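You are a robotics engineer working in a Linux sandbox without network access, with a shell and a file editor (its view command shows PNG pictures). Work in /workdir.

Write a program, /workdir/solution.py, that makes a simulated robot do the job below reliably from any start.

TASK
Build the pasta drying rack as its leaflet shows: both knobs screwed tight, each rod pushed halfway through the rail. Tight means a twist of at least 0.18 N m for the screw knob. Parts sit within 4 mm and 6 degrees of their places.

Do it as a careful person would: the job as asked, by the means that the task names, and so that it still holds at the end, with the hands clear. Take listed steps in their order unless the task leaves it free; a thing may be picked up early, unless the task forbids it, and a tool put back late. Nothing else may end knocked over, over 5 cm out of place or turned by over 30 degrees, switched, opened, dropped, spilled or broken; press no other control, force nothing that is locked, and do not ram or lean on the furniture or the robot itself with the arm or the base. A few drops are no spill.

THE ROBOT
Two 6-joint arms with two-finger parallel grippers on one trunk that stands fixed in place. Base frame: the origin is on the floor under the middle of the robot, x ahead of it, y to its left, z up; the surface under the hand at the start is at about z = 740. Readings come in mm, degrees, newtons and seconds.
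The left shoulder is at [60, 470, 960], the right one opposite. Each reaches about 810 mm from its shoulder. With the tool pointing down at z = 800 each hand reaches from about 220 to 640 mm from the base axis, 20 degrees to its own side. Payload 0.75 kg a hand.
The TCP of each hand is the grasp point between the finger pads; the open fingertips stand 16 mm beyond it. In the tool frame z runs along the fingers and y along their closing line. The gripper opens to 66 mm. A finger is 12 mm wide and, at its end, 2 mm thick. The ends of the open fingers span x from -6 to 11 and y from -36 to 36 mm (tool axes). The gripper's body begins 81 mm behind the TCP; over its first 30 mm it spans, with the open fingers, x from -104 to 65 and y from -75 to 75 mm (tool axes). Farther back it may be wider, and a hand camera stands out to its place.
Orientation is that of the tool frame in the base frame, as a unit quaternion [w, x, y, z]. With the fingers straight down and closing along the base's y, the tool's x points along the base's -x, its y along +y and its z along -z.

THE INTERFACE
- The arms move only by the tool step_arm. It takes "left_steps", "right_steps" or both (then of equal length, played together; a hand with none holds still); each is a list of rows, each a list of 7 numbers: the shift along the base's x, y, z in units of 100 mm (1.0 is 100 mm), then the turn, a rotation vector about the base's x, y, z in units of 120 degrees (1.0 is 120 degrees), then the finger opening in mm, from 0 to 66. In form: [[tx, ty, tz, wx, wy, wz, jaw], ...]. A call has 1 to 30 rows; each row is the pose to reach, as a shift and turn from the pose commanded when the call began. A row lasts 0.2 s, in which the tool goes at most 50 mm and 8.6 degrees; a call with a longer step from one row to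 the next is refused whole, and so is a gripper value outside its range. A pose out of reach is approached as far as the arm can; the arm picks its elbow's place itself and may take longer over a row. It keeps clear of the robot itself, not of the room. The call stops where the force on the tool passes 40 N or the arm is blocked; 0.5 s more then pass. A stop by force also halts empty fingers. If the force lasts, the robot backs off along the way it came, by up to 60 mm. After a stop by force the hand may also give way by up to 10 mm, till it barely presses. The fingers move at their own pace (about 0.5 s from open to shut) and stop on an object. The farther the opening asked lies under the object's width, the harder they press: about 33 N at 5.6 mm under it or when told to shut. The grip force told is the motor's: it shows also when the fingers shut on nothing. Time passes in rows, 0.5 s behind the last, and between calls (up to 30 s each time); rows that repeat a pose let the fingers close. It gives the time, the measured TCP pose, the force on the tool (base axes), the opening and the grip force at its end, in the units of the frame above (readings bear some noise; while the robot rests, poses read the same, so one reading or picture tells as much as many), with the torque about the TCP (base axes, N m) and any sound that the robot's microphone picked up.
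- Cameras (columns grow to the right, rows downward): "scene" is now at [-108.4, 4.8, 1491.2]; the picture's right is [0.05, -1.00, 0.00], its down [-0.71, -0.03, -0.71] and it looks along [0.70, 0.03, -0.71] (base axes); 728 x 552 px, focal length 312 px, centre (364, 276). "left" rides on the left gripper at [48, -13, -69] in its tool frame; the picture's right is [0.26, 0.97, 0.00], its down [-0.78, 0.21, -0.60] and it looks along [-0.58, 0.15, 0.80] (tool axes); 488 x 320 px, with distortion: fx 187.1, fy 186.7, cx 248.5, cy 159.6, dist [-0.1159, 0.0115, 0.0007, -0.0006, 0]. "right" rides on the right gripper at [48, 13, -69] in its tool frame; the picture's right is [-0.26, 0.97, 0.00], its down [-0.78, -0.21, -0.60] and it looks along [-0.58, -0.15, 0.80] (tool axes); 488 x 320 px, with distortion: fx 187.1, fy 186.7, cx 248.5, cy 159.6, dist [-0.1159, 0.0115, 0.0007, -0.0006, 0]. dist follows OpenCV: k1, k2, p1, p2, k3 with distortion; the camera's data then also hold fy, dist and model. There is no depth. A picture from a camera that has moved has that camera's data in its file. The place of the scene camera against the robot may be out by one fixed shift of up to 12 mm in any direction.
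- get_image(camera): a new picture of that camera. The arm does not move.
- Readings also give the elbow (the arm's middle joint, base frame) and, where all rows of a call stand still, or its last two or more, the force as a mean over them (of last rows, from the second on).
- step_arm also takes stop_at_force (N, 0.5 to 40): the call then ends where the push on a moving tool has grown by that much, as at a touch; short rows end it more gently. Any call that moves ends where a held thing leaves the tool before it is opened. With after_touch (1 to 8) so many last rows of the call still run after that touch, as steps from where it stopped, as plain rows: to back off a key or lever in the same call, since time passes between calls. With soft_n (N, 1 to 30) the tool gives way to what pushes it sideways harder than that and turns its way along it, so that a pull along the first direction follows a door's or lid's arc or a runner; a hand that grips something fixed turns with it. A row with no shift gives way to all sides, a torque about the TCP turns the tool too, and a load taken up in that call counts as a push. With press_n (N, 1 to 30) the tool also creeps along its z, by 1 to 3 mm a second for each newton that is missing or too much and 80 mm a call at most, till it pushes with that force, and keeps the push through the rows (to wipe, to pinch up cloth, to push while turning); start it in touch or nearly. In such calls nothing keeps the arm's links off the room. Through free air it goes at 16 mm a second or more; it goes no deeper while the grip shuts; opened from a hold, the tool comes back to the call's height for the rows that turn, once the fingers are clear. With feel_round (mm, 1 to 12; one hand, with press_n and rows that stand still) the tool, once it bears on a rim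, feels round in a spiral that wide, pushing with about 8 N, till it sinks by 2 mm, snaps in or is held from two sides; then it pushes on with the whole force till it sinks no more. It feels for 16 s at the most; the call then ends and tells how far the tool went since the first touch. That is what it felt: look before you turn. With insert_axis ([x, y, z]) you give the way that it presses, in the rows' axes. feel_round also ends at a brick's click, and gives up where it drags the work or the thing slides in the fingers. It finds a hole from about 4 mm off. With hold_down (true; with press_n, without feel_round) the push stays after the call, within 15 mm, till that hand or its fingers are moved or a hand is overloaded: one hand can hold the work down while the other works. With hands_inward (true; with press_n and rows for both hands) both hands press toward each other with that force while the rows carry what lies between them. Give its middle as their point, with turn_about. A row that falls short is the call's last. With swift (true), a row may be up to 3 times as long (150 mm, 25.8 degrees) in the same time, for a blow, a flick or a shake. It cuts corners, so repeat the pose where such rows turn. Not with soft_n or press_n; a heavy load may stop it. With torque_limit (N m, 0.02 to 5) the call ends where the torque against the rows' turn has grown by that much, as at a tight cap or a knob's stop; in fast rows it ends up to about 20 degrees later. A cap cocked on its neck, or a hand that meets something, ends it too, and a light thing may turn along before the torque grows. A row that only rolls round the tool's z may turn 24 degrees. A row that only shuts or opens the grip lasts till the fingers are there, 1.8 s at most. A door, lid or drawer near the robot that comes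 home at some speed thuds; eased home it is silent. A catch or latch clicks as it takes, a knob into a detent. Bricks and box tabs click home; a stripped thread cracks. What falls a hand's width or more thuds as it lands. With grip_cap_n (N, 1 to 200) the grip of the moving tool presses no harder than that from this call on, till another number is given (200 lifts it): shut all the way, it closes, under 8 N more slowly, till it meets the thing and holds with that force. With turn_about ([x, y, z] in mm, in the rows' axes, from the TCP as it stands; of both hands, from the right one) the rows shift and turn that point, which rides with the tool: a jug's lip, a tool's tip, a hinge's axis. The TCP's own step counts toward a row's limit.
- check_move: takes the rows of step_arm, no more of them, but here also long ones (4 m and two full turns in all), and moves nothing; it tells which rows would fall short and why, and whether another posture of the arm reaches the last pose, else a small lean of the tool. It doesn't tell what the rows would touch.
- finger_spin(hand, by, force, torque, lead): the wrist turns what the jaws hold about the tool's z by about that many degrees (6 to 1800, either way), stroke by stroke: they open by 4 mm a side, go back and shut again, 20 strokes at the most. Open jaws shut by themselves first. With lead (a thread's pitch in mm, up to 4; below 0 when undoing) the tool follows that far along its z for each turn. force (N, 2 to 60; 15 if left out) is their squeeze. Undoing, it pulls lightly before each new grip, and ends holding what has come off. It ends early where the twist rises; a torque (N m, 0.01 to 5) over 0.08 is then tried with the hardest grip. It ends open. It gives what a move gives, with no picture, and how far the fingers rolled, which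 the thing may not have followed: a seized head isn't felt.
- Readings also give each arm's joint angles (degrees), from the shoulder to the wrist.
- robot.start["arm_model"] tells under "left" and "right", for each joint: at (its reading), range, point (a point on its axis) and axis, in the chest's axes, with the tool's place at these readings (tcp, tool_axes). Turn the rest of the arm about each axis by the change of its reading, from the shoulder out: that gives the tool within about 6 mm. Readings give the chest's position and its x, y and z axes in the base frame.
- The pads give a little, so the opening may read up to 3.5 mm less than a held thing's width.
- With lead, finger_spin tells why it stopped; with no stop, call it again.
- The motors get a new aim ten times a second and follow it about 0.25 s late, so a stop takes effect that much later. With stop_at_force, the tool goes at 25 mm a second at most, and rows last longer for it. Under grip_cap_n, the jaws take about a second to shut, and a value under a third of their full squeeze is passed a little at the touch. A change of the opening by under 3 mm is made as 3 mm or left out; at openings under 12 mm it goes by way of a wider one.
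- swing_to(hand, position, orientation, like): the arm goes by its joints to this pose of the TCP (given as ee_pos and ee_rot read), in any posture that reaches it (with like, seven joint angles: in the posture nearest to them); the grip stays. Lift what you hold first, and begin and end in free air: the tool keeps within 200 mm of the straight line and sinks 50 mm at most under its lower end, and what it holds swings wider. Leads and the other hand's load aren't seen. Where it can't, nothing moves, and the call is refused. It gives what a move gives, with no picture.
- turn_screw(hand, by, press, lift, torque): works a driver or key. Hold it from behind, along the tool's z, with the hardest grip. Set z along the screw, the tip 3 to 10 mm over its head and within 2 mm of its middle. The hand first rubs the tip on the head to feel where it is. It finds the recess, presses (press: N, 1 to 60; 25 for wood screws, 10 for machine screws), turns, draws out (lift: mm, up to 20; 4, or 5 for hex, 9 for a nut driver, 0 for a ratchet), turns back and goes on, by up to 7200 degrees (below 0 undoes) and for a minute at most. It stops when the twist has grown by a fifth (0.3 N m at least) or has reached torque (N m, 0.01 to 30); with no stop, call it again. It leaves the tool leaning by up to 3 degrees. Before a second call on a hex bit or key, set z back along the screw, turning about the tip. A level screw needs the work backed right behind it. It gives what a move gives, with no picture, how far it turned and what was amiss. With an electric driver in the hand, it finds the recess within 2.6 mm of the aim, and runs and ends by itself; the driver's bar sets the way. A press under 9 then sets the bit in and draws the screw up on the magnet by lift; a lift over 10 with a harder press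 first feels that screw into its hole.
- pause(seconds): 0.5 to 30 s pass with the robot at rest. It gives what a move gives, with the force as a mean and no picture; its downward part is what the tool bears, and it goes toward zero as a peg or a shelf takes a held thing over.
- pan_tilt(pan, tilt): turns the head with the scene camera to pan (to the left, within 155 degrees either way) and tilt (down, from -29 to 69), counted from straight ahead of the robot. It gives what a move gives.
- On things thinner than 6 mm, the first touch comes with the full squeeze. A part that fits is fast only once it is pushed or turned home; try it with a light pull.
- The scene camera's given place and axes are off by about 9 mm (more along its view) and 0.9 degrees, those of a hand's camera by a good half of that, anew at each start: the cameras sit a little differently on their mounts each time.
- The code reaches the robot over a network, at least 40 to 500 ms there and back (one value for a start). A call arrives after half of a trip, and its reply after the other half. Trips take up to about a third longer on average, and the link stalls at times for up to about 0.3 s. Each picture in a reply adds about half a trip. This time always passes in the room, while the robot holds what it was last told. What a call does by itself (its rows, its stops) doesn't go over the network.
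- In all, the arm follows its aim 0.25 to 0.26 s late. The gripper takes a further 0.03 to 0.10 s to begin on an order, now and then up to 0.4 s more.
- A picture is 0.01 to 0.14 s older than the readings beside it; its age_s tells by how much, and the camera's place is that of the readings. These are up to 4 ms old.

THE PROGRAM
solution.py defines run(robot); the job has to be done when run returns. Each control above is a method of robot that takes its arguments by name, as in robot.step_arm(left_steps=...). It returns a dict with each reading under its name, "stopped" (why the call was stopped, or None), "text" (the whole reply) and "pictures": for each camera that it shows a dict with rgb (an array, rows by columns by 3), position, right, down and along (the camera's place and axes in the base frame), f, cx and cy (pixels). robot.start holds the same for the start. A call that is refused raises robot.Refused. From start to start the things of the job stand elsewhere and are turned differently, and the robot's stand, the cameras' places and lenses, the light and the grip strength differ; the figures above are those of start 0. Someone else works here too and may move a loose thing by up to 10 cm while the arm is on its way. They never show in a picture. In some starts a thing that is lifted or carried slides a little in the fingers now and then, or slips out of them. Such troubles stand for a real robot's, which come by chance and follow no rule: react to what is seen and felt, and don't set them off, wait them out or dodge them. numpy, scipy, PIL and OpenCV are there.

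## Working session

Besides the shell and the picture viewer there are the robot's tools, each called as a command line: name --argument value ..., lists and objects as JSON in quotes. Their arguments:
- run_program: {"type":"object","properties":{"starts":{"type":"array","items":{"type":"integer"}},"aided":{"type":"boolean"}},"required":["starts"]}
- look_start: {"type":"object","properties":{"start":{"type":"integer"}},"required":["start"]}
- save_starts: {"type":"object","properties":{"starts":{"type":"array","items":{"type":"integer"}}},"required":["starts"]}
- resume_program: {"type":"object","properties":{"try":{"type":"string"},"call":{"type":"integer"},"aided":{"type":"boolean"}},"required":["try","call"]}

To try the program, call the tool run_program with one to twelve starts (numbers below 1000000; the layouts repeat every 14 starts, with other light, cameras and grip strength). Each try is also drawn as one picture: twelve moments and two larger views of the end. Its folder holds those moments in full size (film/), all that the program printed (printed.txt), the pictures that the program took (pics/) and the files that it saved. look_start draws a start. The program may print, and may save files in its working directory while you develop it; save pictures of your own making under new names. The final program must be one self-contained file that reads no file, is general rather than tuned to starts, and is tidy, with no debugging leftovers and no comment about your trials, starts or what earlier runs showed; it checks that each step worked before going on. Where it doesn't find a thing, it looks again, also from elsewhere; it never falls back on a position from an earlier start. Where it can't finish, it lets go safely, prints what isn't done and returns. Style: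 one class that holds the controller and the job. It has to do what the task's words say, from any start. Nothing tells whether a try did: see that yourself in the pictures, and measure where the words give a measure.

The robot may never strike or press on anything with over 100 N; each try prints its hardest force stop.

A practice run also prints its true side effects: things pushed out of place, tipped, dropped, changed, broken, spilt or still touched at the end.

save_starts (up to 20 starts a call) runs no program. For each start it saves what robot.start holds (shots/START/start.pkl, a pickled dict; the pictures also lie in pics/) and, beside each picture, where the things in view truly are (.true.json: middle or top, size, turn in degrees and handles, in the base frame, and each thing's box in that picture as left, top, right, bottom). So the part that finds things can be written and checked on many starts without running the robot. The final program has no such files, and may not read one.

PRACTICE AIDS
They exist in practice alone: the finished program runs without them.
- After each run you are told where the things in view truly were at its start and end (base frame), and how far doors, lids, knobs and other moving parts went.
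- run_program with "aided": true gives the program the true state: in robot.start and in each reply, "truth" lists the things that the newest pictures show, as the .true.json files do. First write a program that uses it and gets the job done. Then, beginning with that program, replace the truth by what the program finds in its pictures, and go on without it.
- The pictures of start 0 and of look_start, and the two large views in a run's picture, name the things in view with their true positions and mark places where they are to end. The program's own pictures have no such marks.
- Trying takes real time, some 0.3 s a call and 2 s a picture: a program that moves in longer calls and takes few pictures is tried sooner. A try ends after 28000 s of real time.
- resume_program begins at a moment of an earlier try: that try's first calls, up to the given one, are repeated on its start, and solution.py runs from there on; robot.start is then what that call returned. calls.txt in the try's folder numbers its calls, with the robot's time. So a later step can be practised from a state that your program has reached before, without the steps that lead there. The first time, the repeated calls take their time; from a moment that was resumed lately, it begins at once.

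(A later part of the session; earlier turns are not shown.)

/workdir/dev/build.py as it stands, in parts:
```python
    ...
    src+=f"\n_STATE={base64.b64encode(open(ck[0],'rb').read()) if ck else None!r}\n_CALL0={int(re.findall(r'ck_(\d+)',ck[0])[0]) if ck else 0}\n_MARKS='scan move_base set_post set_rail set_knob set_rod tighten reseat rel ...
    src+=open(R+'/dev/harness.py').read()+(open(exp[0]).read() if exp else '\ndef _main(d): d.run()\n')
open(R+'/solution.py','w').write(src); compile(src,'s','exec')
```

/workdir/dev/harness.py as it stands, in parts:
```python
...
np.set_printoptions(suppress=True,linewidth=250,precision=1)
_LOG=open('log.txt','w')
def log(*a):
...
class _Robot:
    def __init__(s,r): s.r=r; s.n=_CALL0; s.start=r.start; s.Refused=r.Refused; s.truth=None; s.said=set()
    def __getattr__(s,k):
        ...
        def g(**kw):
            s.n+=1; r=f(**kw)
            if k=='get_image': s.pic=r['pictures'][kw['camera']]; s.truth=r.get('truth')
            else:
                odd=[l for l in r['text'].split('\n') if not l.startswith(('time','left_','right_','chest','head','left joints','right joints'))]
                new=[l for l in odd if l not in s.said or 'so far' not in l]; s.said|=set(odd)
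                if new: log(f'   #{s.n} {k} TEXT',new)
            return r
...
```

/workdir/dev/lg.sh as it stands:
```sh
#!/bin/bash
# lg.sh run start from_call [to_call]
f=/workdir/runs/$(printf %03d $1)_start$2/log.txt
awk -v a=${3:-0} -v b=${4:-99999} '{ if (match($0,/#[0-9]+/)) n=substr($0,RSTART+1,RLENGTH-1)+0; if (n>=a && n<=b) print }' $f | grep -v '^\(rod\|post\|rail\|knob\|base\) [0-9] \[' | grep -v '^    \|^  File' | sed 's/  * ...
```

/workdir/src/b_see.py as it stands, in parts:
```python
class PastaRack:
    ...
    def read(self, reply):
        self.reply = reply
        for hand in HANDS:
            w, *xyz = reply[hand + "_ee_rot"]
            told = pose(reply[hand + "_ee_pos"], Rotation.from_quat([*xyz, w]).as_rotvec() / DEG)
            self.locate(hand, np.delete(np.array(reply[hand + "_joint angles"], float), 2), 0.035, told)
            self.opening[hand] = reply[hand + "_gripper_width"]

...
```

```bash
cd /workdir; dev/lg.sh 22 27 0 110 | sed 's/ dq \[[^]]*\]//' | cut -c1-230
```

```text
== CHECKPOINT scan call 5 t=7.2
 #6 look scene dcam [0 0 0 0 0 0] 
 search base 0/1 in 2.0s
 #7 look left dcam [0 0 0 0 0 0] 
 #8 drive left t=12.3 (5.1) at [403 384.6 1191.3] err [0.8 -0.3 0] F [-7.2, 3.4, -9.0] w 66.0 
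 #9 look left dcam [0 0 0 0 0 -0] 
 #11 drive left t=20.1 (7.8) at [314.7 48.8 1116.8] err [-2.1 -1 0.2] F [0.7, -0.9, 2.8] w 66.0 
 #12 look left dcam [0 0 0 0 0 -0] 
 #13 drive left t=23.3 (3.2) at [472.9 323.9 1103.8] err [0.2 -0.8 0.4] F [9.4, -0.9, 2.2] w 66.0 
 #14 look left dcam [0 0 0 0 0 0] 
 #15 drive left t=28.4 (5.1) at [360.7 417.1 1176.1] err [1.8 -0.2 -1.1] F [6.3, 0.1, 5.5] w 66.0 
 #16 look right dcam [0 0 0 0 0 0] 
 #17 drive right t=31.8 (3.4) at [289.4 -452.2 1162.2] err [3.1 1 -0.8] F [5.1, 0.0, 3.0] w 66.0 
 #18 look right dcam [0 0 0 0 0 -0] 
 #19 drive right t=34.2 (2.4) at [221.5 -244.5 1124] err [0.8 0.2 1.6] F [-0.7, -6.4, -3.9] w 66.0 
 #20 look right dcam [0 0 0 0 0 -0] 
 #21 drive right t=39.1 (4.9) at [184.3 -340.5 1057.8] err [0.5 -0.1 -1.4] F [3.3, 2.8, 2.2] w 66.0 
 #22 look right dcam [0 0 0 0 0 -0] 
 #23 drive right t=41.7 (2.6) at [357.7 -415.4 1176] err [-1.2 1.9 -1.3] F [-5.2, 0.2, -6.9] w 66.0 
 #24 look scene dcam [0 0 0 0 0 0] 
 search base 0/1 in 5.3s
 search rod 0/7 in 9.4s
 search rail 0/1 in 6.3s
 search post 0/2 in 6.6s
 search knob 0/2 in 3.2s
 search base 0/1 in 4.1s
 search rod 0/7 in 8.0s
 search rail 0/1 in 6.3s
 search post 1/2 in 5.7s [437.1 279.8 753 -1.6]
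 search knob 0/2 in 5.1s
 search base 0/1 in 4.7s
 search rod 0/7 in 8.9s
 search rail 0/1 in 5.8s
 search post 0/1 in 5.6s
 search knob 0/2 in 5.2s
 #25 drive left t=73.9 (32.2) at [380.5 256.7 1004.7] err [-1.5 2.3 -0.8] F [0.8, -0.5, 3.4] w 66.0 
 #26 look left dcam [-7.3 -22.4 30.7 0.1 0.9 -0.9] post1:92/108(19.5mm,1.0d)
 #27 drive left t=76.3 (2.4) at [469.1 234 1009.4] err [0.2 1.5 -3.1] F [-12.3, 7.3, -5.3] w 66.0 
 #28 look left dcam [-2.1 -4.9 2.7 0.1 1.8 0.7] post1:89/108(3.8mm,1.2d)
 #29 drive left t=78.8 (2.5) at [376.2 415.6 1161.2] err [1.4 1.4 1.6] F [6.2, -1.3, 6.8] w 66.0 
 #30 look scene dcam [0 0 0 0 0 -0] 
 search base 1/1 in 0.9s [609 30.7 740 89.1]
 #31 look left dcam [0 0 0 0 0 0] 
 #32 drive left t=84.6 (5.8) at [291.4 447.6 1120.6] err [0.2 -2 0.4] F [4.3, -0.6, 4.5] w 66.0 
 #33 look left dcam [3.2 3.6 4.6 -0.9 1.6 0] post1:88/108(7.3mm,1.2d) base1:181/186(8.6mm,2.4d)
 #34 drive left t=88.3 (3.7) at [441.6 227.1 1094.2] err [1.4 -2.8 0.9] F [-5.7, 5.7, -4.6] w 66.0 
 #35 look left dcam [-2.7 -2.9 -1.8 -0.5 -0.7 -0] post1:87/108(1.6mm,0.4d) base1:36/96w57!(2.7mm,0.5d)
 #36 drive left t=91.6 (3.3) at [578 393.4 1140.1] err [-1.2 0.3 -2.2] F [-15.4, 0.8, -11.2] w 66.0 
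 #37 look left dcam [-2.4 10.7 -1.1 0.4 0.6 0.5] post1:61/92(3.1mm,0.2d) base1:145/187w10(1.3mm,0.3d)
 #38 drive left t=96.6 (5.0) at [369.3 412.9 1167.5] err [-0.1 0.4 0.2] F [5.7, -0.9, 5.6] w 66.0 
 #39 look right dcam [0 0 0 0 0 -0] 
 #40 drive right t=100.5 (3.9) at [114.4 -154.3 914.2] err [2.1 -3.1 -2.3] F [-0.5, 0.3, 3.1] w 66.0 
 #41 look right dcam [7.4 0.7 -4.8 1.1 2 2.1] base1:63/68
 #43 drive right t=109.8 (9.3) at [584.7 -480.7 1074.2] err [-0.5 1 -0.8] F [-2.5, 1.4, 0.4] w 66.0 
 #44 look right dcam [-0.2 -1 -2 0.1 -0.4 0.3] post1:54/108!(1.1mm,0.1d) base1:195/195(1.6mm,0.1d)
 #45 drive right t=114.5 (4.7) at [315.3 22 1110.8] err [-1.5 2.3 3.3] F [0.7, 0.8, -3.3] w 66.0 
 #46 look right dcam [-4.8 0.8 -1.6 0.2 -0.1 -0.2] base1:187/202(1.3mm,0.2d)
 #47 drive right t=118.4 (3.9) at [367.9 -412.9 1185.3] err [-0.3 -0.4 1.8] F [5.3, 1.3, 5.4] w 66.0 
 #48 look scene dcam [-0.4 -0.1 6.3 0 -0.1 -0.2] post1:87/108 base1:146/197
 search rod 0/7 in 5.4s
 search rail 0/1 in 4.5s
 search post 1/1 in 3.7s [515.4 -248.7 740 -138.6]
 search knob 0/2 in 3.1s
 search rod 0/7 in 5.8s
 search rail 0/1 in 4.7s
 search knob 0/2 in 3.3s
 search rod 1/7 in 9.2s [524.8 395.6 746 -2]
 search rail 0/1 in 7.3s
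 search knob 1/2 in 5.8s [417.3 47.1 749.5 23]
 search rod 0/6 in 9.0s
 search rail 0/1 in 7.2s
 search knob 0/1 in 5.5s
 #49 drive left t=151.4 (33.0) at [364.6 115.1 994] err [1.3 -1.1 0.2] F [-4.8, 7.7, -3.6] w 66.0 
 #50 look left dcam [0.6 -1 3.5 -0.5 -0.8 -0.4] post1:83/108(3.8mm,0.3d) base1:10/144w52!(3.1mm,0.2d) rod1:71/96w20!(3.3mm,0.1d) knob1:26/76w10!
 #51 drive left t=156.9 (5.5) at [496.1 4.9 984] err [3.2 4.8 -1.6] F [-9.2, 11.7, -3.9] w 66.0 
 #52 look left dcam [0 0 0 0 0 0] post1:42/108w12! base1:6/60w86! rod1:66/96w25! knob1:16/68!
 #53 drive left t=162.1 (5.2) at [294 40.9 917.1] err [1.6 1.2 -0.7] F [2.9, -11.3, -0.6] w 66.0 
 #54 look left dcam [-1 -7.3 -5.9 -1.1 -0.9 -0.2] post1:52/108w8(1.9mm,0.1d) base1:5/121w54!(0.9mm,0.0d) post2:53/69(6.4mm,1.3d) rod1:25/96w57!(3.0mm,0.1d) knob1:18/73w36!
 #55 drive left t=166.3 (4.2) at [371.1 407.7 1166.7] err [0.5 -1.8 -0] F [6.2, -2.0, 4.8] w 66.0 
 #56 drive right t=169.2 (2.9) at [551.5 -256.5 997.1] err [-1 -0.5 -5.3] F [-10.3, -1.3, -1.8] w 66.0 
 #57 look right dcam [-2.7 0.8 -0.2 0.2 -0.1 -0.1] post1:51/108! base1:147/149 post2:105/106(0.5mm,3.5d) rod1:15/96! knob1:21/57!
 #58 drive right t=174.3 (5.1) at [463.1 -234.3 993.1] err [0.6 -0.2 0.5] F [7.2, 2.8, -0.1] w 66.0 
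 #59 look right dcam [-0.1 0.8 0.3 0 -0.1 -0.2] post1:40/108! base1:152/153 post2:106/106(0.4mm,0.9d) rod1:8/80! knob1:27/71w11!
 #60 drive right t=179.3 (5.0) at [366.3 -414.7 1184.4] err [-0.9 0.8 1.6] F [0.4, 0.2, -3.1] w 66.0 
 #61 look scene dcam [0 0 0 0 0 -0] 
 search base 1/1 in 1.1s [604.1 25.7 740 89.7]
 #62 look left dcam [0 0 0 0 0 0] 
 #63 drive left t=184.8 (5.5) at [348.5 313.4 1125.2] err [-0.9 0 0.2] F [4.6, -0.6, 4.3] w 66.0 
 #64 look left dcam [-1.2 0.1 0 0.3 0.2 0.5] post1:49/108 base1:151/175w5(1.9mm,1.8d)
 #65 drive left t=189.1 (4.3) at [441.5 347.7 1124.3] err [-0.1 -0.3 2.2] F [-4.5, 3.3, -3.6] w 66.0 
 #66 look left dcam [-3.8 4.2 1.3 0 0.6 0.9] post1:52/108(1.3mm,0.5d) base1:115/139w17!(4.1mm,0.7d) post2:75/106w9(1.3mm,0.1d)
 #67 drive left t=193.6 (4.5) at [281.9 87.9 1139] err [1.6 -0.2 -1.2] F [-4.3, 8.0, -7.3] w 66.0 
 #68 look left dcam [-0.1 -0.8 0.9 0.6 -0.1 0.2] post1:82/108(1.6mm,0.2d) base1:20/156w50!(2.4mm,0.1d)
 #69 drive left t=196.9 (3.3) at [369.1 413 1168.4] err [1 1.4 1.7] F [6.0, -2.1, 5.1] w 66.0 
 #70 look right dcam [0 0 0 0 0 0] 
 #71 drive right t=200.0 (3.1) at [248.3 -326.8 1074.8] err [1 -0.8 -0.2] F [3.6, 5.0, 2.6] w 66.0 
 #72 look right dcam [0 0.3 0.5 0.1 0.1 -0.2] post1:39/95 base1:163/168(3.2mm,0.1d) post2:104/106
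 #73 drive right t=203.4 (3.4) at [567.4 -482.7 1120.7] err [2.2 2.5 0.3] F [-10.9, 1.6, -7.9] w 66.0 
 #74 look right dcam [0.1 0.5 -0.3 0 0 -0] post1:40/108 base1:191/191(1.0mm,0.1d) post2:103/106(0.9mm,0.0d)
 #76 drive right t=212.2 (8.8) at [374.4 -255.6 1060.3] err [-0.5 2.6 -0.9] F [4.9, 1.8, 0.1] w 66.0 
 #77 look right dcam [0.2 -0.7 -0.6 0 0 -0.1] post1:41/108 base1:200/202 post2:51/51
 #78 drive right t=218.2 (6.0) at [368.5 -419.6 1181.1] err [1.4 -2.3 -0.3] F [-4.4, 0.5, -5.6] w 66.0 
 #79 look scene dcam [-0.6 -1.5 0.2 -0.1 0 -0] post1:85/108 base1:143/193 post2:83/106
 search rod 1/7 in 7.1s [733.9 -311.4 758 -1.5]
 search rail 1/1 in 5.6s [724.9 -316.4 752 178.6]
 search knob 1/2 in 3.8s [798.1 23.1 740 4.6]
 search rod 0/6 in 6.9s
 search knob 0/1 in 3.7s
 search rod 0/6 in 10.3s
 search knob 0/1 in 6.1s
 #80 drive left t=252.5 (34.3) at [544.4 135.8 947.1] err [-2.5 -0.4 0.1] F [-10.2, 8.1, -2.4] w 66.0 
 #81 look left dcam [0 0 0 0 0 -0] base1:1/61w98! post2:64/106w14! knob1:23/64w10! rail1:33/77w20!
 #82 drive left t=257.5 (5.0) at [456.4 219.8 891.3] err [0.8 -0.3 0.3] F [8.3, -3.3, -2.3] w 66.0 
 #83 look left dcam [-0.9 0.7 -0.2 -0.6 -0.3 0.1] post1:0/64w18! base1:54/132w46!(1.6mm,0.1d) post2:0/108w26!(1.1mm,0.2d) knob1:41/65(9.0mm,0.2d) rail1:16/72w18!(1.5mm,0.0d)
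 #84 drive left t=260.8 (3.3) at [365.9 413.4 1171.6] err [0.2 2.1 1.9] F [-0.4, -0.7, -5.2] w 66.0 
 #85 drive right t=264.8 (4.0) at [666.3 -344 894.8] err [-0.6 -1.9 -16.6] F [5.6, 0.9, -0.1] w 66.0 
 #86 look right dcam [0 0 0 0 0 -0] post1:14/95! base1:0/103w27! knob1:7/59w22! rail1:14/84w35!
 #87 step_arm TEXT ['stops so far: 1', 'stopped in row 8 (right hand): the arm was blocked; the commanded pose is now the measured one']
 #88 drive right t=269.1 (4.3) at [576.1 -365.6 862.7] err [-11.7 -1.9 2.3] F [0.9, 0.7, -5.3] w 66.0 STOPPED
 #89 drive right t=274.3 (5.2) at [487.9 -82.8 935.2] err [-2.5 -1.7 1] F [-5.3, -4.8, 0.8] w 66.0 
 #90 look right dcam [-0.1 -0.1 0.1 -0.1 0 0] base1:169/185w6 knob1:11/20w10(1.2mm,0.4d) rail1:100/105(3.4mm,0.2d)
 #91 drive right t=278.3 (4.0) at [473.1 -45.6 926.1] err [-2 1.5 -0.3] F [-6.0, -8.7, -0.1] w 66.0 
 #92 look right dcam [-1.6 -0.1 -0.4 -0.1 0.2 -0.1] post1:27/44 base1:143/155 post2:32/34 knob1:19/65w12!(1.1mm,0.2d) rail1:108/110(2.5mm,0.1d)
 #93 drive right t=282.4 (4.1) at [365.6 -415.6 1183.5] err [-1.6 3.4 1.6] F [6.6, 2.0, 5.3] w 66.0 
== CHECKPOINT scan call 93 t=282.4
 #94 look scene dcam [0 0 0 0 0 0] 
 search base 1/1 in 1.1s [604.8 23.3 740 89.6]
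 #95 look left dcam [0 0 0 0 0 -0] 
 #96 drive left t=286.3 (3.9) at [332.6 335.5 1149.4] err [5.3 -0.8 -6.2] F [-6.1, 3.5, -7.3] w 66.0 
 #97 look left dcam [1.9 -0.2 -0.2 -0.5 0 -0.2] post1:49/108(0.9mm,0.1d) base1:136/167w10(7.2mm,0.2d) post2:0/55!(1.1mm,0.0d) rod1:92/96(2.6mm,3.5d)
 #98 drive left t=289.9 (3.6) at [407.4 353.1 1189.9] err [3.4 0.6 -1.6] F [-7.0, 4.1, -7.5] w 66.0 
 #99 look left dcam [0.3 -0.6 -0.5 0.1 -0.1 -0.2] post1:45/108(1.3mm,0.0d) base1:57/134w8(1.8mm,0.1d) post2:70/106w19!(1.1mm,0.1d) rod1:4/56!(1.4mm,0.2d)
 #100 drive left t=294.8 (4.9) at [208.8 8 1052.7] err [1.5 -0.5 -2.6] F [-0.8, 15.8, -7.3] w 66.0 
 #101 look left dcam [0 -0.1 0.1 -0.1 0 -0] post1:51/108 base1:0/115w42!
 #102 drive left t=298.5 (3.7) at [368.1 409 1165] err [2.1 -4.8 -4.9] F [6.0, -1.3, 6.9] w 66.0 
 #103 look right dcam [0 0 0 0 0 -0] 
 #104 drive right t=302.2 (3.7) at [330.4 -453.4 1064.7] err [-1.6 -2.3 0] F [4.9, 1.7, 3.9] w 66.0 
 #105 look right dcam [0.4 0 -1.3 0.1 0 0] post1:40/108(1.4mm,0.1d) base1:138/146(4.5mm,0.2d) post2:99/106(1.6mm,0.1d) rod1:44/96(2.4mm,2.3d)
 #106 drive right t=304.8 (2.6) at [389.8 -282.8 1160.8] err [-1.1 0.9 0.6] F [-5.0, -6.7, -4.9] w 66.0 
 #107 look right dcam [0.4 -0.1 -0.3 -0.2 0.1 -0.1] post1:39/108! base1:201/203(2.1mm,0.1d) post2:106/106 rod1:43/96(1.0mm,0.7d)
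 #108 drive right t=309.6 (4.8) at [467.1 -145.6 1073.5] err [-1.1 -0.3 2.3] F [-0.1, 0.2, 3.2] w 66.0 
 #109 look right dcam [0.1 0.3 -0.5 0 -0.3 -0] post1:40/87 base1:154/155 post2:99/106 rod1:43/96
```

```bash
cd /workdir/dev; python3 - <<'EOF'
s=open('harness.py').read()
s=s.replace("""            s.n+=1; r=f(**kw)
""","""            if _time.time()-s.t0>_REAL or _time.process_time()>500 or s.n-_CALL0>1500: raise RuntimeError('dev time guard')
            s.n+=1; r=f(**kw)
""").replace("s.truth=None; s.said=set()","s.truth=None; s.said=set(); s.t0=_time.time()").replace("_LOG=open","_REAL=4200\n_LOG=open")
open('harness.py','w').write(s)
EOF
du -sh ../runs/022_start27; find ../runs/022_start27 -name 'ph_*.pkl' -o -name 'fit_*.pkl' | awk -F'[_.]' '{n=$(NF-1)+0; if (n>200) print}' | xargs rm; bash lg.sh 22 23 223 312 | sed 's/ dq \[[^]]*\]//; s/dcam \[[^]]*\]//' | cut -c1-200 | head -70;  grep -a "offset\|CHECK" ../runs/022_start23/log.txt | sed -n '/set_knob/,/recover/p' | cut -c1-100 | head -40
```

```text
1.3G	../runs/022_start27
 #223 look left  base1:12/13w7 post1:26/28 post2:42/42 rail1:84/95(1.3mm,0.5d)
 final [-0.5 -0.4 0.7 -0.1 0 0] [0.6 0.7]
== CHECKPOINT set_knob call 223 t=356.5
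 #225 drive right t=364.9 (8.4) at [522.5 -332.5 846.1] err [2.1 -0.4 -0.3] F [-0.8, -0.1, 1.9] w 66.1 
 #226 look right  base1:117/130 post2:40/40 knob2:43/50
 #227 drive right t=366.5 (1.6) at [519.4 -333.1 797.9] err [-1 -0.5 -0.1] F [1.9, 1.2, 2.4] w 51.9 
 #228 look right  base1:63/71M(1.2mm,0.6d) post2:14/14(2.3mm,0.7d) knob2:48/52
 #229 drive right t=367.9 (1.4) at [519.8 -333.1 781.3] err [-0.5 -0.4 -0.7] F [-6.6, -1.1, 1.1] w 51.9 
 #230 drive right t=369.3 (1.4) at [520.5 -333.4 766.9] err [0.2 -0.8 1] F [-5.2, -1.9, 2.3] w 51.9 
 #232 drive right t=371.7 (1.4) at [525.1 -332.6 784.7] err [3.1 0.8 3.1] F [7.3, 2.7, -4.9] w 29.9 
 #233 drive right t=373.3 (1.6) at [525.2 -333 819.7] err [0 -0.4 0] F [-1.1, -0.1, -4.0] w 29.9 
 #234 look right  base1:49/53 knob2:29/40(1.5mm,0.2d)
 #236 drive right t=381.4 (8.1) at [339.3 -96.1 999.4] err [-1.3 -0.2 2.3] F [0.6, 0.0, -5.0] w 29.9 
 #237 look right  base1:39/39M(1.3mm,0.8d) rail1:18/18(1.1mm,0.8d) knob2:29/40
 #238 drive left t=386.4 (5.0) at [246 -49.1 987.3] err [-1 0.1 -1.8] F [-0.7, 10.0, -1.0] w 66.1 
 #239 drive right t=387.6 (1.2) at [337.1 -96.8 980.1] err [-0.8 -1.4 -2.7] F [0.9, 0.4, 3.2] w 29.9 
 #240 look right  base1:21/21 rail1:17/17 knob2:29/40
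 #241 look left  base1:28/28 rail1:134/136 post1:24/25 post2:35/35(1.0mm,0.1d) knob2:30/41(0.9mm,0.1d)
 offset [0.7 3.8 17.9 0.3 -0.4 -0.2] sd [0.61, 0.46]
 #242 drive right t=389.4 (1.8) at [337.9 -94.8 971.3] err [-0.1 -0.5 -1] F [0.3, -0.6, 2.6] w 29.9 
 #243 look right  base1:22/22 rail1:14/15 knob2:25/40
 #244 look left  base1:28/28 rail1:133/135 post1:24/25 post2:35/35 knob2:32/40
 offset [0.2 1.8 8.9 0.5 -0.3 -0.2] sd [0.52, 0.43]
 #245 drive right t=391.6 (2.2) at [337.9 -93.3 964.6] err [0 1.2 4.3] F [3.3, 5.7, 13.5] w 29.9 
 #246 look right  base1:22/22 rail1:12/12 knob2:20/40
 #247 look left  base1:28/28 rail1:134/137 post1:24/25 post2:35/35 knob2:31/41
 offset [-0.3 -0.1 2.1 -0.3 0.2 -0.1] sd [0.48, 0.42]
 #248 drive right t=394.1 (2.5) at [337.8 -93.2 992.5] err [-0.3 1.2 0.3] F [0.4, 1.1, -4.4] w 29.9 
 #249 drive right t=395.1 (1.0) at [338.4 -96.1 985.8] err [0.5 -1.8 2.6] F [0.6, 1.0, 2.2] w 29.9 
 #250 look right  base1:23/31 rail1:12/12 knob2:26/40
 #251 look left  base1:28/28 rail1:137/139M post1:25/26 post2:33/33 knob2:31/43
 #252 drive left t=400.1 (5.0) at [305 -22.9 971.8] err [2 -0.3 0] F [2.8, -8.1, -2.0] w 66.1 
 #253 look left  base1:11/11 rail1:49/56 post2:49/49 knob2:30/56
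 offset [-1.2 1.5 21.7 0.4 -0.3 -0.3] sd [0.54, 0.39]
 #254 drive right t=401.6 (1.5) at [338.2 -94 972.4] err [0.8 0.9 0.3] F [1.5, 0.9, 3.4] w 29.9 
 #255 look right  base1:22/22 rail1:12/12 knob2:27/40
 #256 look left  base1:11/11 rail1:48/56 post2:49/49 knob2:27/61
 offset [-0.7 0.2 10.2 0.2 -0.2 -0.2] sd [0.45, 0.38]
 #257 drive right t=404.0 (2.4) at [337.9 -93.2 964.1] err [0.7 1.8 4.1] F [3.7, 5.7, 14.2] w 29.9 
 #258 look right  base1:22/22 rail1:15/15 knob2:20/39
 #259 look left  base1:11/11 rail1:49/54 post2:49/49 knob2:27/59
 offset [-0.6 -0.9 2 -0.4 0.2 0] sd [0.42, 0.37]
 #260 drive right t=405.8 (1.8) at [337.8 -93.2 964] err [0.5 1.8 6] F [3.5, 4.2, 15.8] w 29.9 
 #261 look right  base1:22/22 rail1:15/15 knob2:19/39
 #262 look left  base1:11/11 rail1:52/57 post2:49/49 knob2:32/60
 offset [-0.4 -0.8 1.9 -0.7 0.3 0] sd [0.4, 0.36]
 #263 drive right t=407.7 (1.9) at [337.8 -93 963.9] err [0.5 1.8 10] F [3.0, 3.9, 18.6] w 29.9 
 #264 look right  base1:23/23 rail1:15/15 knob2:20/39
 #265 look left  base1:11/11 rail1:48/53 post2:49/49 knob2:28/60
 offset [-0.6 -1.4 1.9 -1.2 0.7 0] sd [0.39, 0.36]
 #266 drive right t=409.7 (2.0) at [338.1 -92.9 963.7] err [0.8 1.9 13.8] F [3.1, 4.0, 20.4] w 29.9 
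 #267 look right  base1:23/23 rail1:15/15 knob2:20/38
 #268 look left  base1:11/11 rail1:47/52 post2:49/49 knob2:28/60
 offset [-1 -1.5 1.7 -1.4 1 -0] sd [0.38, 0.35]
 #269 drive right t=412.1 (2.4) at [337.2 -93.1 987.6] err [-0.9 1 -4.3] F [0.2, 1.2, -6.8] w 29.9 
 #270 drive left t=417.0 (4.9) at [237.2 -53.4 977] err [0.7 3.8 -1.8] F [-1.3, 9.7, 0.1] w 66.1 
 #271 drive right t=418.0 (1.0) at [337.4 -93.7 984.2] err [-0.1 1.2 1.3] F [-4.1, -4.9, -1.8] w 29.9 
 #272 look right  base1:38/38 rail1:14/15 knob2:27/38
 #273 look left  base1:39/39 rail1:131/143 post1:44/46 post2:46/46 knob2:26/41
 offset [-0.1 0 22.5 0.1 0.1 -0] sd [0.38, 0.36]
 #274 drive right t=420.0 (2.0) at [336.8 -95.9 970] err [-0.5 -1 -1.8] F [-0.2, 1.2, 3.7] w 29.9 
 #275 look right  base1:22/22 rail1:12/12 knob2:23/39
 #276 look left  base1:40/40 rail1:136/147 post1:45/46 post2:46/46 knob2:27/40
 offset [0.3 2.3 8.2 0.3 -0.1 -0] sd [0.35, 0.36]
 #277 drive right t=422.2 (2.2) at [337.8 -93.9 963.8] err [0.5 0.9 4] F [2.6, 2.4, 11.9] w 29.9 
 #278 look right  base1:22/22 rail1:11/11 knob2:19/39
 #279 look left  base1:40/40 rail1:137/146 post1:45/46 post2:46/46 knob2:30/39
 offset [-0.4 -0.2 2 -0.3 0.2 0.1] sd [0.32, 0.36]
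 #280 drive right t=424.6 (2.4) at [336.9 -94.2 989.9] err [-0.6 0.6 -1.9] F [-0.6, 0.4, -4.4] w 29.9 
 #281 drive right t=425.6 (1.0) at [336.9 -95.8 982] err [-0.4 -1 -0.8] F [5.0, 8.4, 1.6] w 29.9 
== CHECKPOINT set_knob  call 223 t=356.5
   offset [ 0.7  3.8 17.9  0.3 -0.4 -0.2] sd [0.61, 0.46]
   offset [ 0.2  1.8  8.9  0.5 -0.3 -0.2] sd [0.52, 0.43]
   offset [-0.3 -0.1  2.1 -0.3  0.2 -0.1] sd [0.48, 0.42]
   offset [-1.2  1.5 21.7  0.4 -0.3 -0.3] sd [0.54, 0.39]
   offset [-0.7  0.2 10.2  0.2 -0.2 -0.2] sd [0.45, 0.38]
   offset [-0.6 -0.9  2.  -0.4  0.2  0. ] sd [0.42, 0.37]
   offset [-0.4 -0.8  1.9 -0.7  0.3  0. ] sd [0.4, 0.36]
   offset [-0.6 -1.4  1.9 -1.2  0.7  0. ] sd [0.39, 0.36]
   offset [-1.  -1.5  1.7 -1.4  1.  -0. ] sd [0.38, 0.35]
   offset [-0.1 -0.  22.5  0.1  0.1 -0. ] sd [0.38, 0.36]
   offset [ 0.3  2.3  8.2  0.3 -0.1 -0. ] sd [0.35, 0.36]
   offset [-0.4 -0.2  2.  -0.3  0.2  0.1] sd [0.32, 0.36]
   offset [-0.1  2.  20.2 -0.1 -0.   0.1] sd [0.35, 0.37]
   offset [ 1.3  2.4 10.9 -0.1 -0.3  0.2] sd [0.32, 0.36]
   offset [-0.2 -0.8  2.2 -0.5  0.1  0.2] sd [0.3, 0.36]
   offset [ 0.5  1.3 19.5 -0.  -0.1 -0.1] sd [0.37, 0.38]
   offset [-0.1  1.6  9.5 -0.  -0.1 -0.2] sd [0.36, 0.38]
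   offset [ 0.3 -0.4  2.2 -0.   0.2  0.1] sd [0.33, 0.36]
   offset [ 0.5  0.3 26.8 -0.1 -0.1 -0.3] sd [0.91, 0.64]
== CHECKPOINT recover  call 311 t=456.2
```

```bash
cd /workdir; ls; wc -l src/*.py dev/*.py | tail -80
```

```text
dev
pics
runs
shots
solution.py
src
start0
   252 src/g_build.py
    88 src/z_run.py
    49 dev/ba.py
     9 dev/build.py
    11 dev/crop.py
     5 dev/e1.py
     2 dev/e10.py
    22 dev/e2.py
    32 dev/e3.py
    12 dev/e4.py
    26 dev/e5.py
    22 dev/e6.py
    20 dev/e7.py
     5 dev/e8.py
    30 dev/e9.py
     3 dev/ed.py
    17 dev/fr.py
    64 dev/harness.py
    28 dev/kin.py
    36 dev/lib0.py
    39 dev/lib1.py
    16 dev/mont.py
    86 dev/off.py
     3 dev/p.py
   120 dev/proto.py
    12 dev/q.py
    31 dev/rep.py
     1 dev/resume.py
     7 dev/t1.py
     9 dev/t10.py
     8 dev/t11.py
    17 dev/t12.py
    17 dev/t13.py
    18 dev/t14.py
    28 dev/t15.py
     6 dev/t16.py
    33 dev/t17.py
     9 dev/t18.py
    13 dev/t19.py
     8 dev/t2.py
    36 dev/t20.py
    13 dev/t21.py
    13 dev/t22.py
    21 dev/t23.py
    11 dev/t24.py
    21 dev/t25.py
    46 dev/t26.py
    12 dev/t27.py
    15 dev/t28.py
    12 dev/t29.py
     7 dev/t3.py
    25 dev/t30.py
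    15 dev/t31.py
     6 dev/t32.py
    16 dev/t33.py
    27 dev/t34.py
    21 dev/t35.py
    28 dev/t36.py
    19 dev/t37.py
    15 dev/t38.py
    12 dev/t39.py
    17 dev/t4.py
     6 dev/t40.py
    19 dev/t41.py
     9 dev/t42.py
    11 dev/t43.py
    15 dev/t44.py
     8 dev/t45.py
    14 dev/t46.py
    22 dev/t47.py
    67 dev/t5.py
    32 dev/t6.py
    28 dev/t7.py
    32 dev/t8.py
     5 dev/t9.py
    11 dev/tab.py
     5 dev/tab2.py
    11 dev/v.py
    10 dev/vr.py
  3390 total
```

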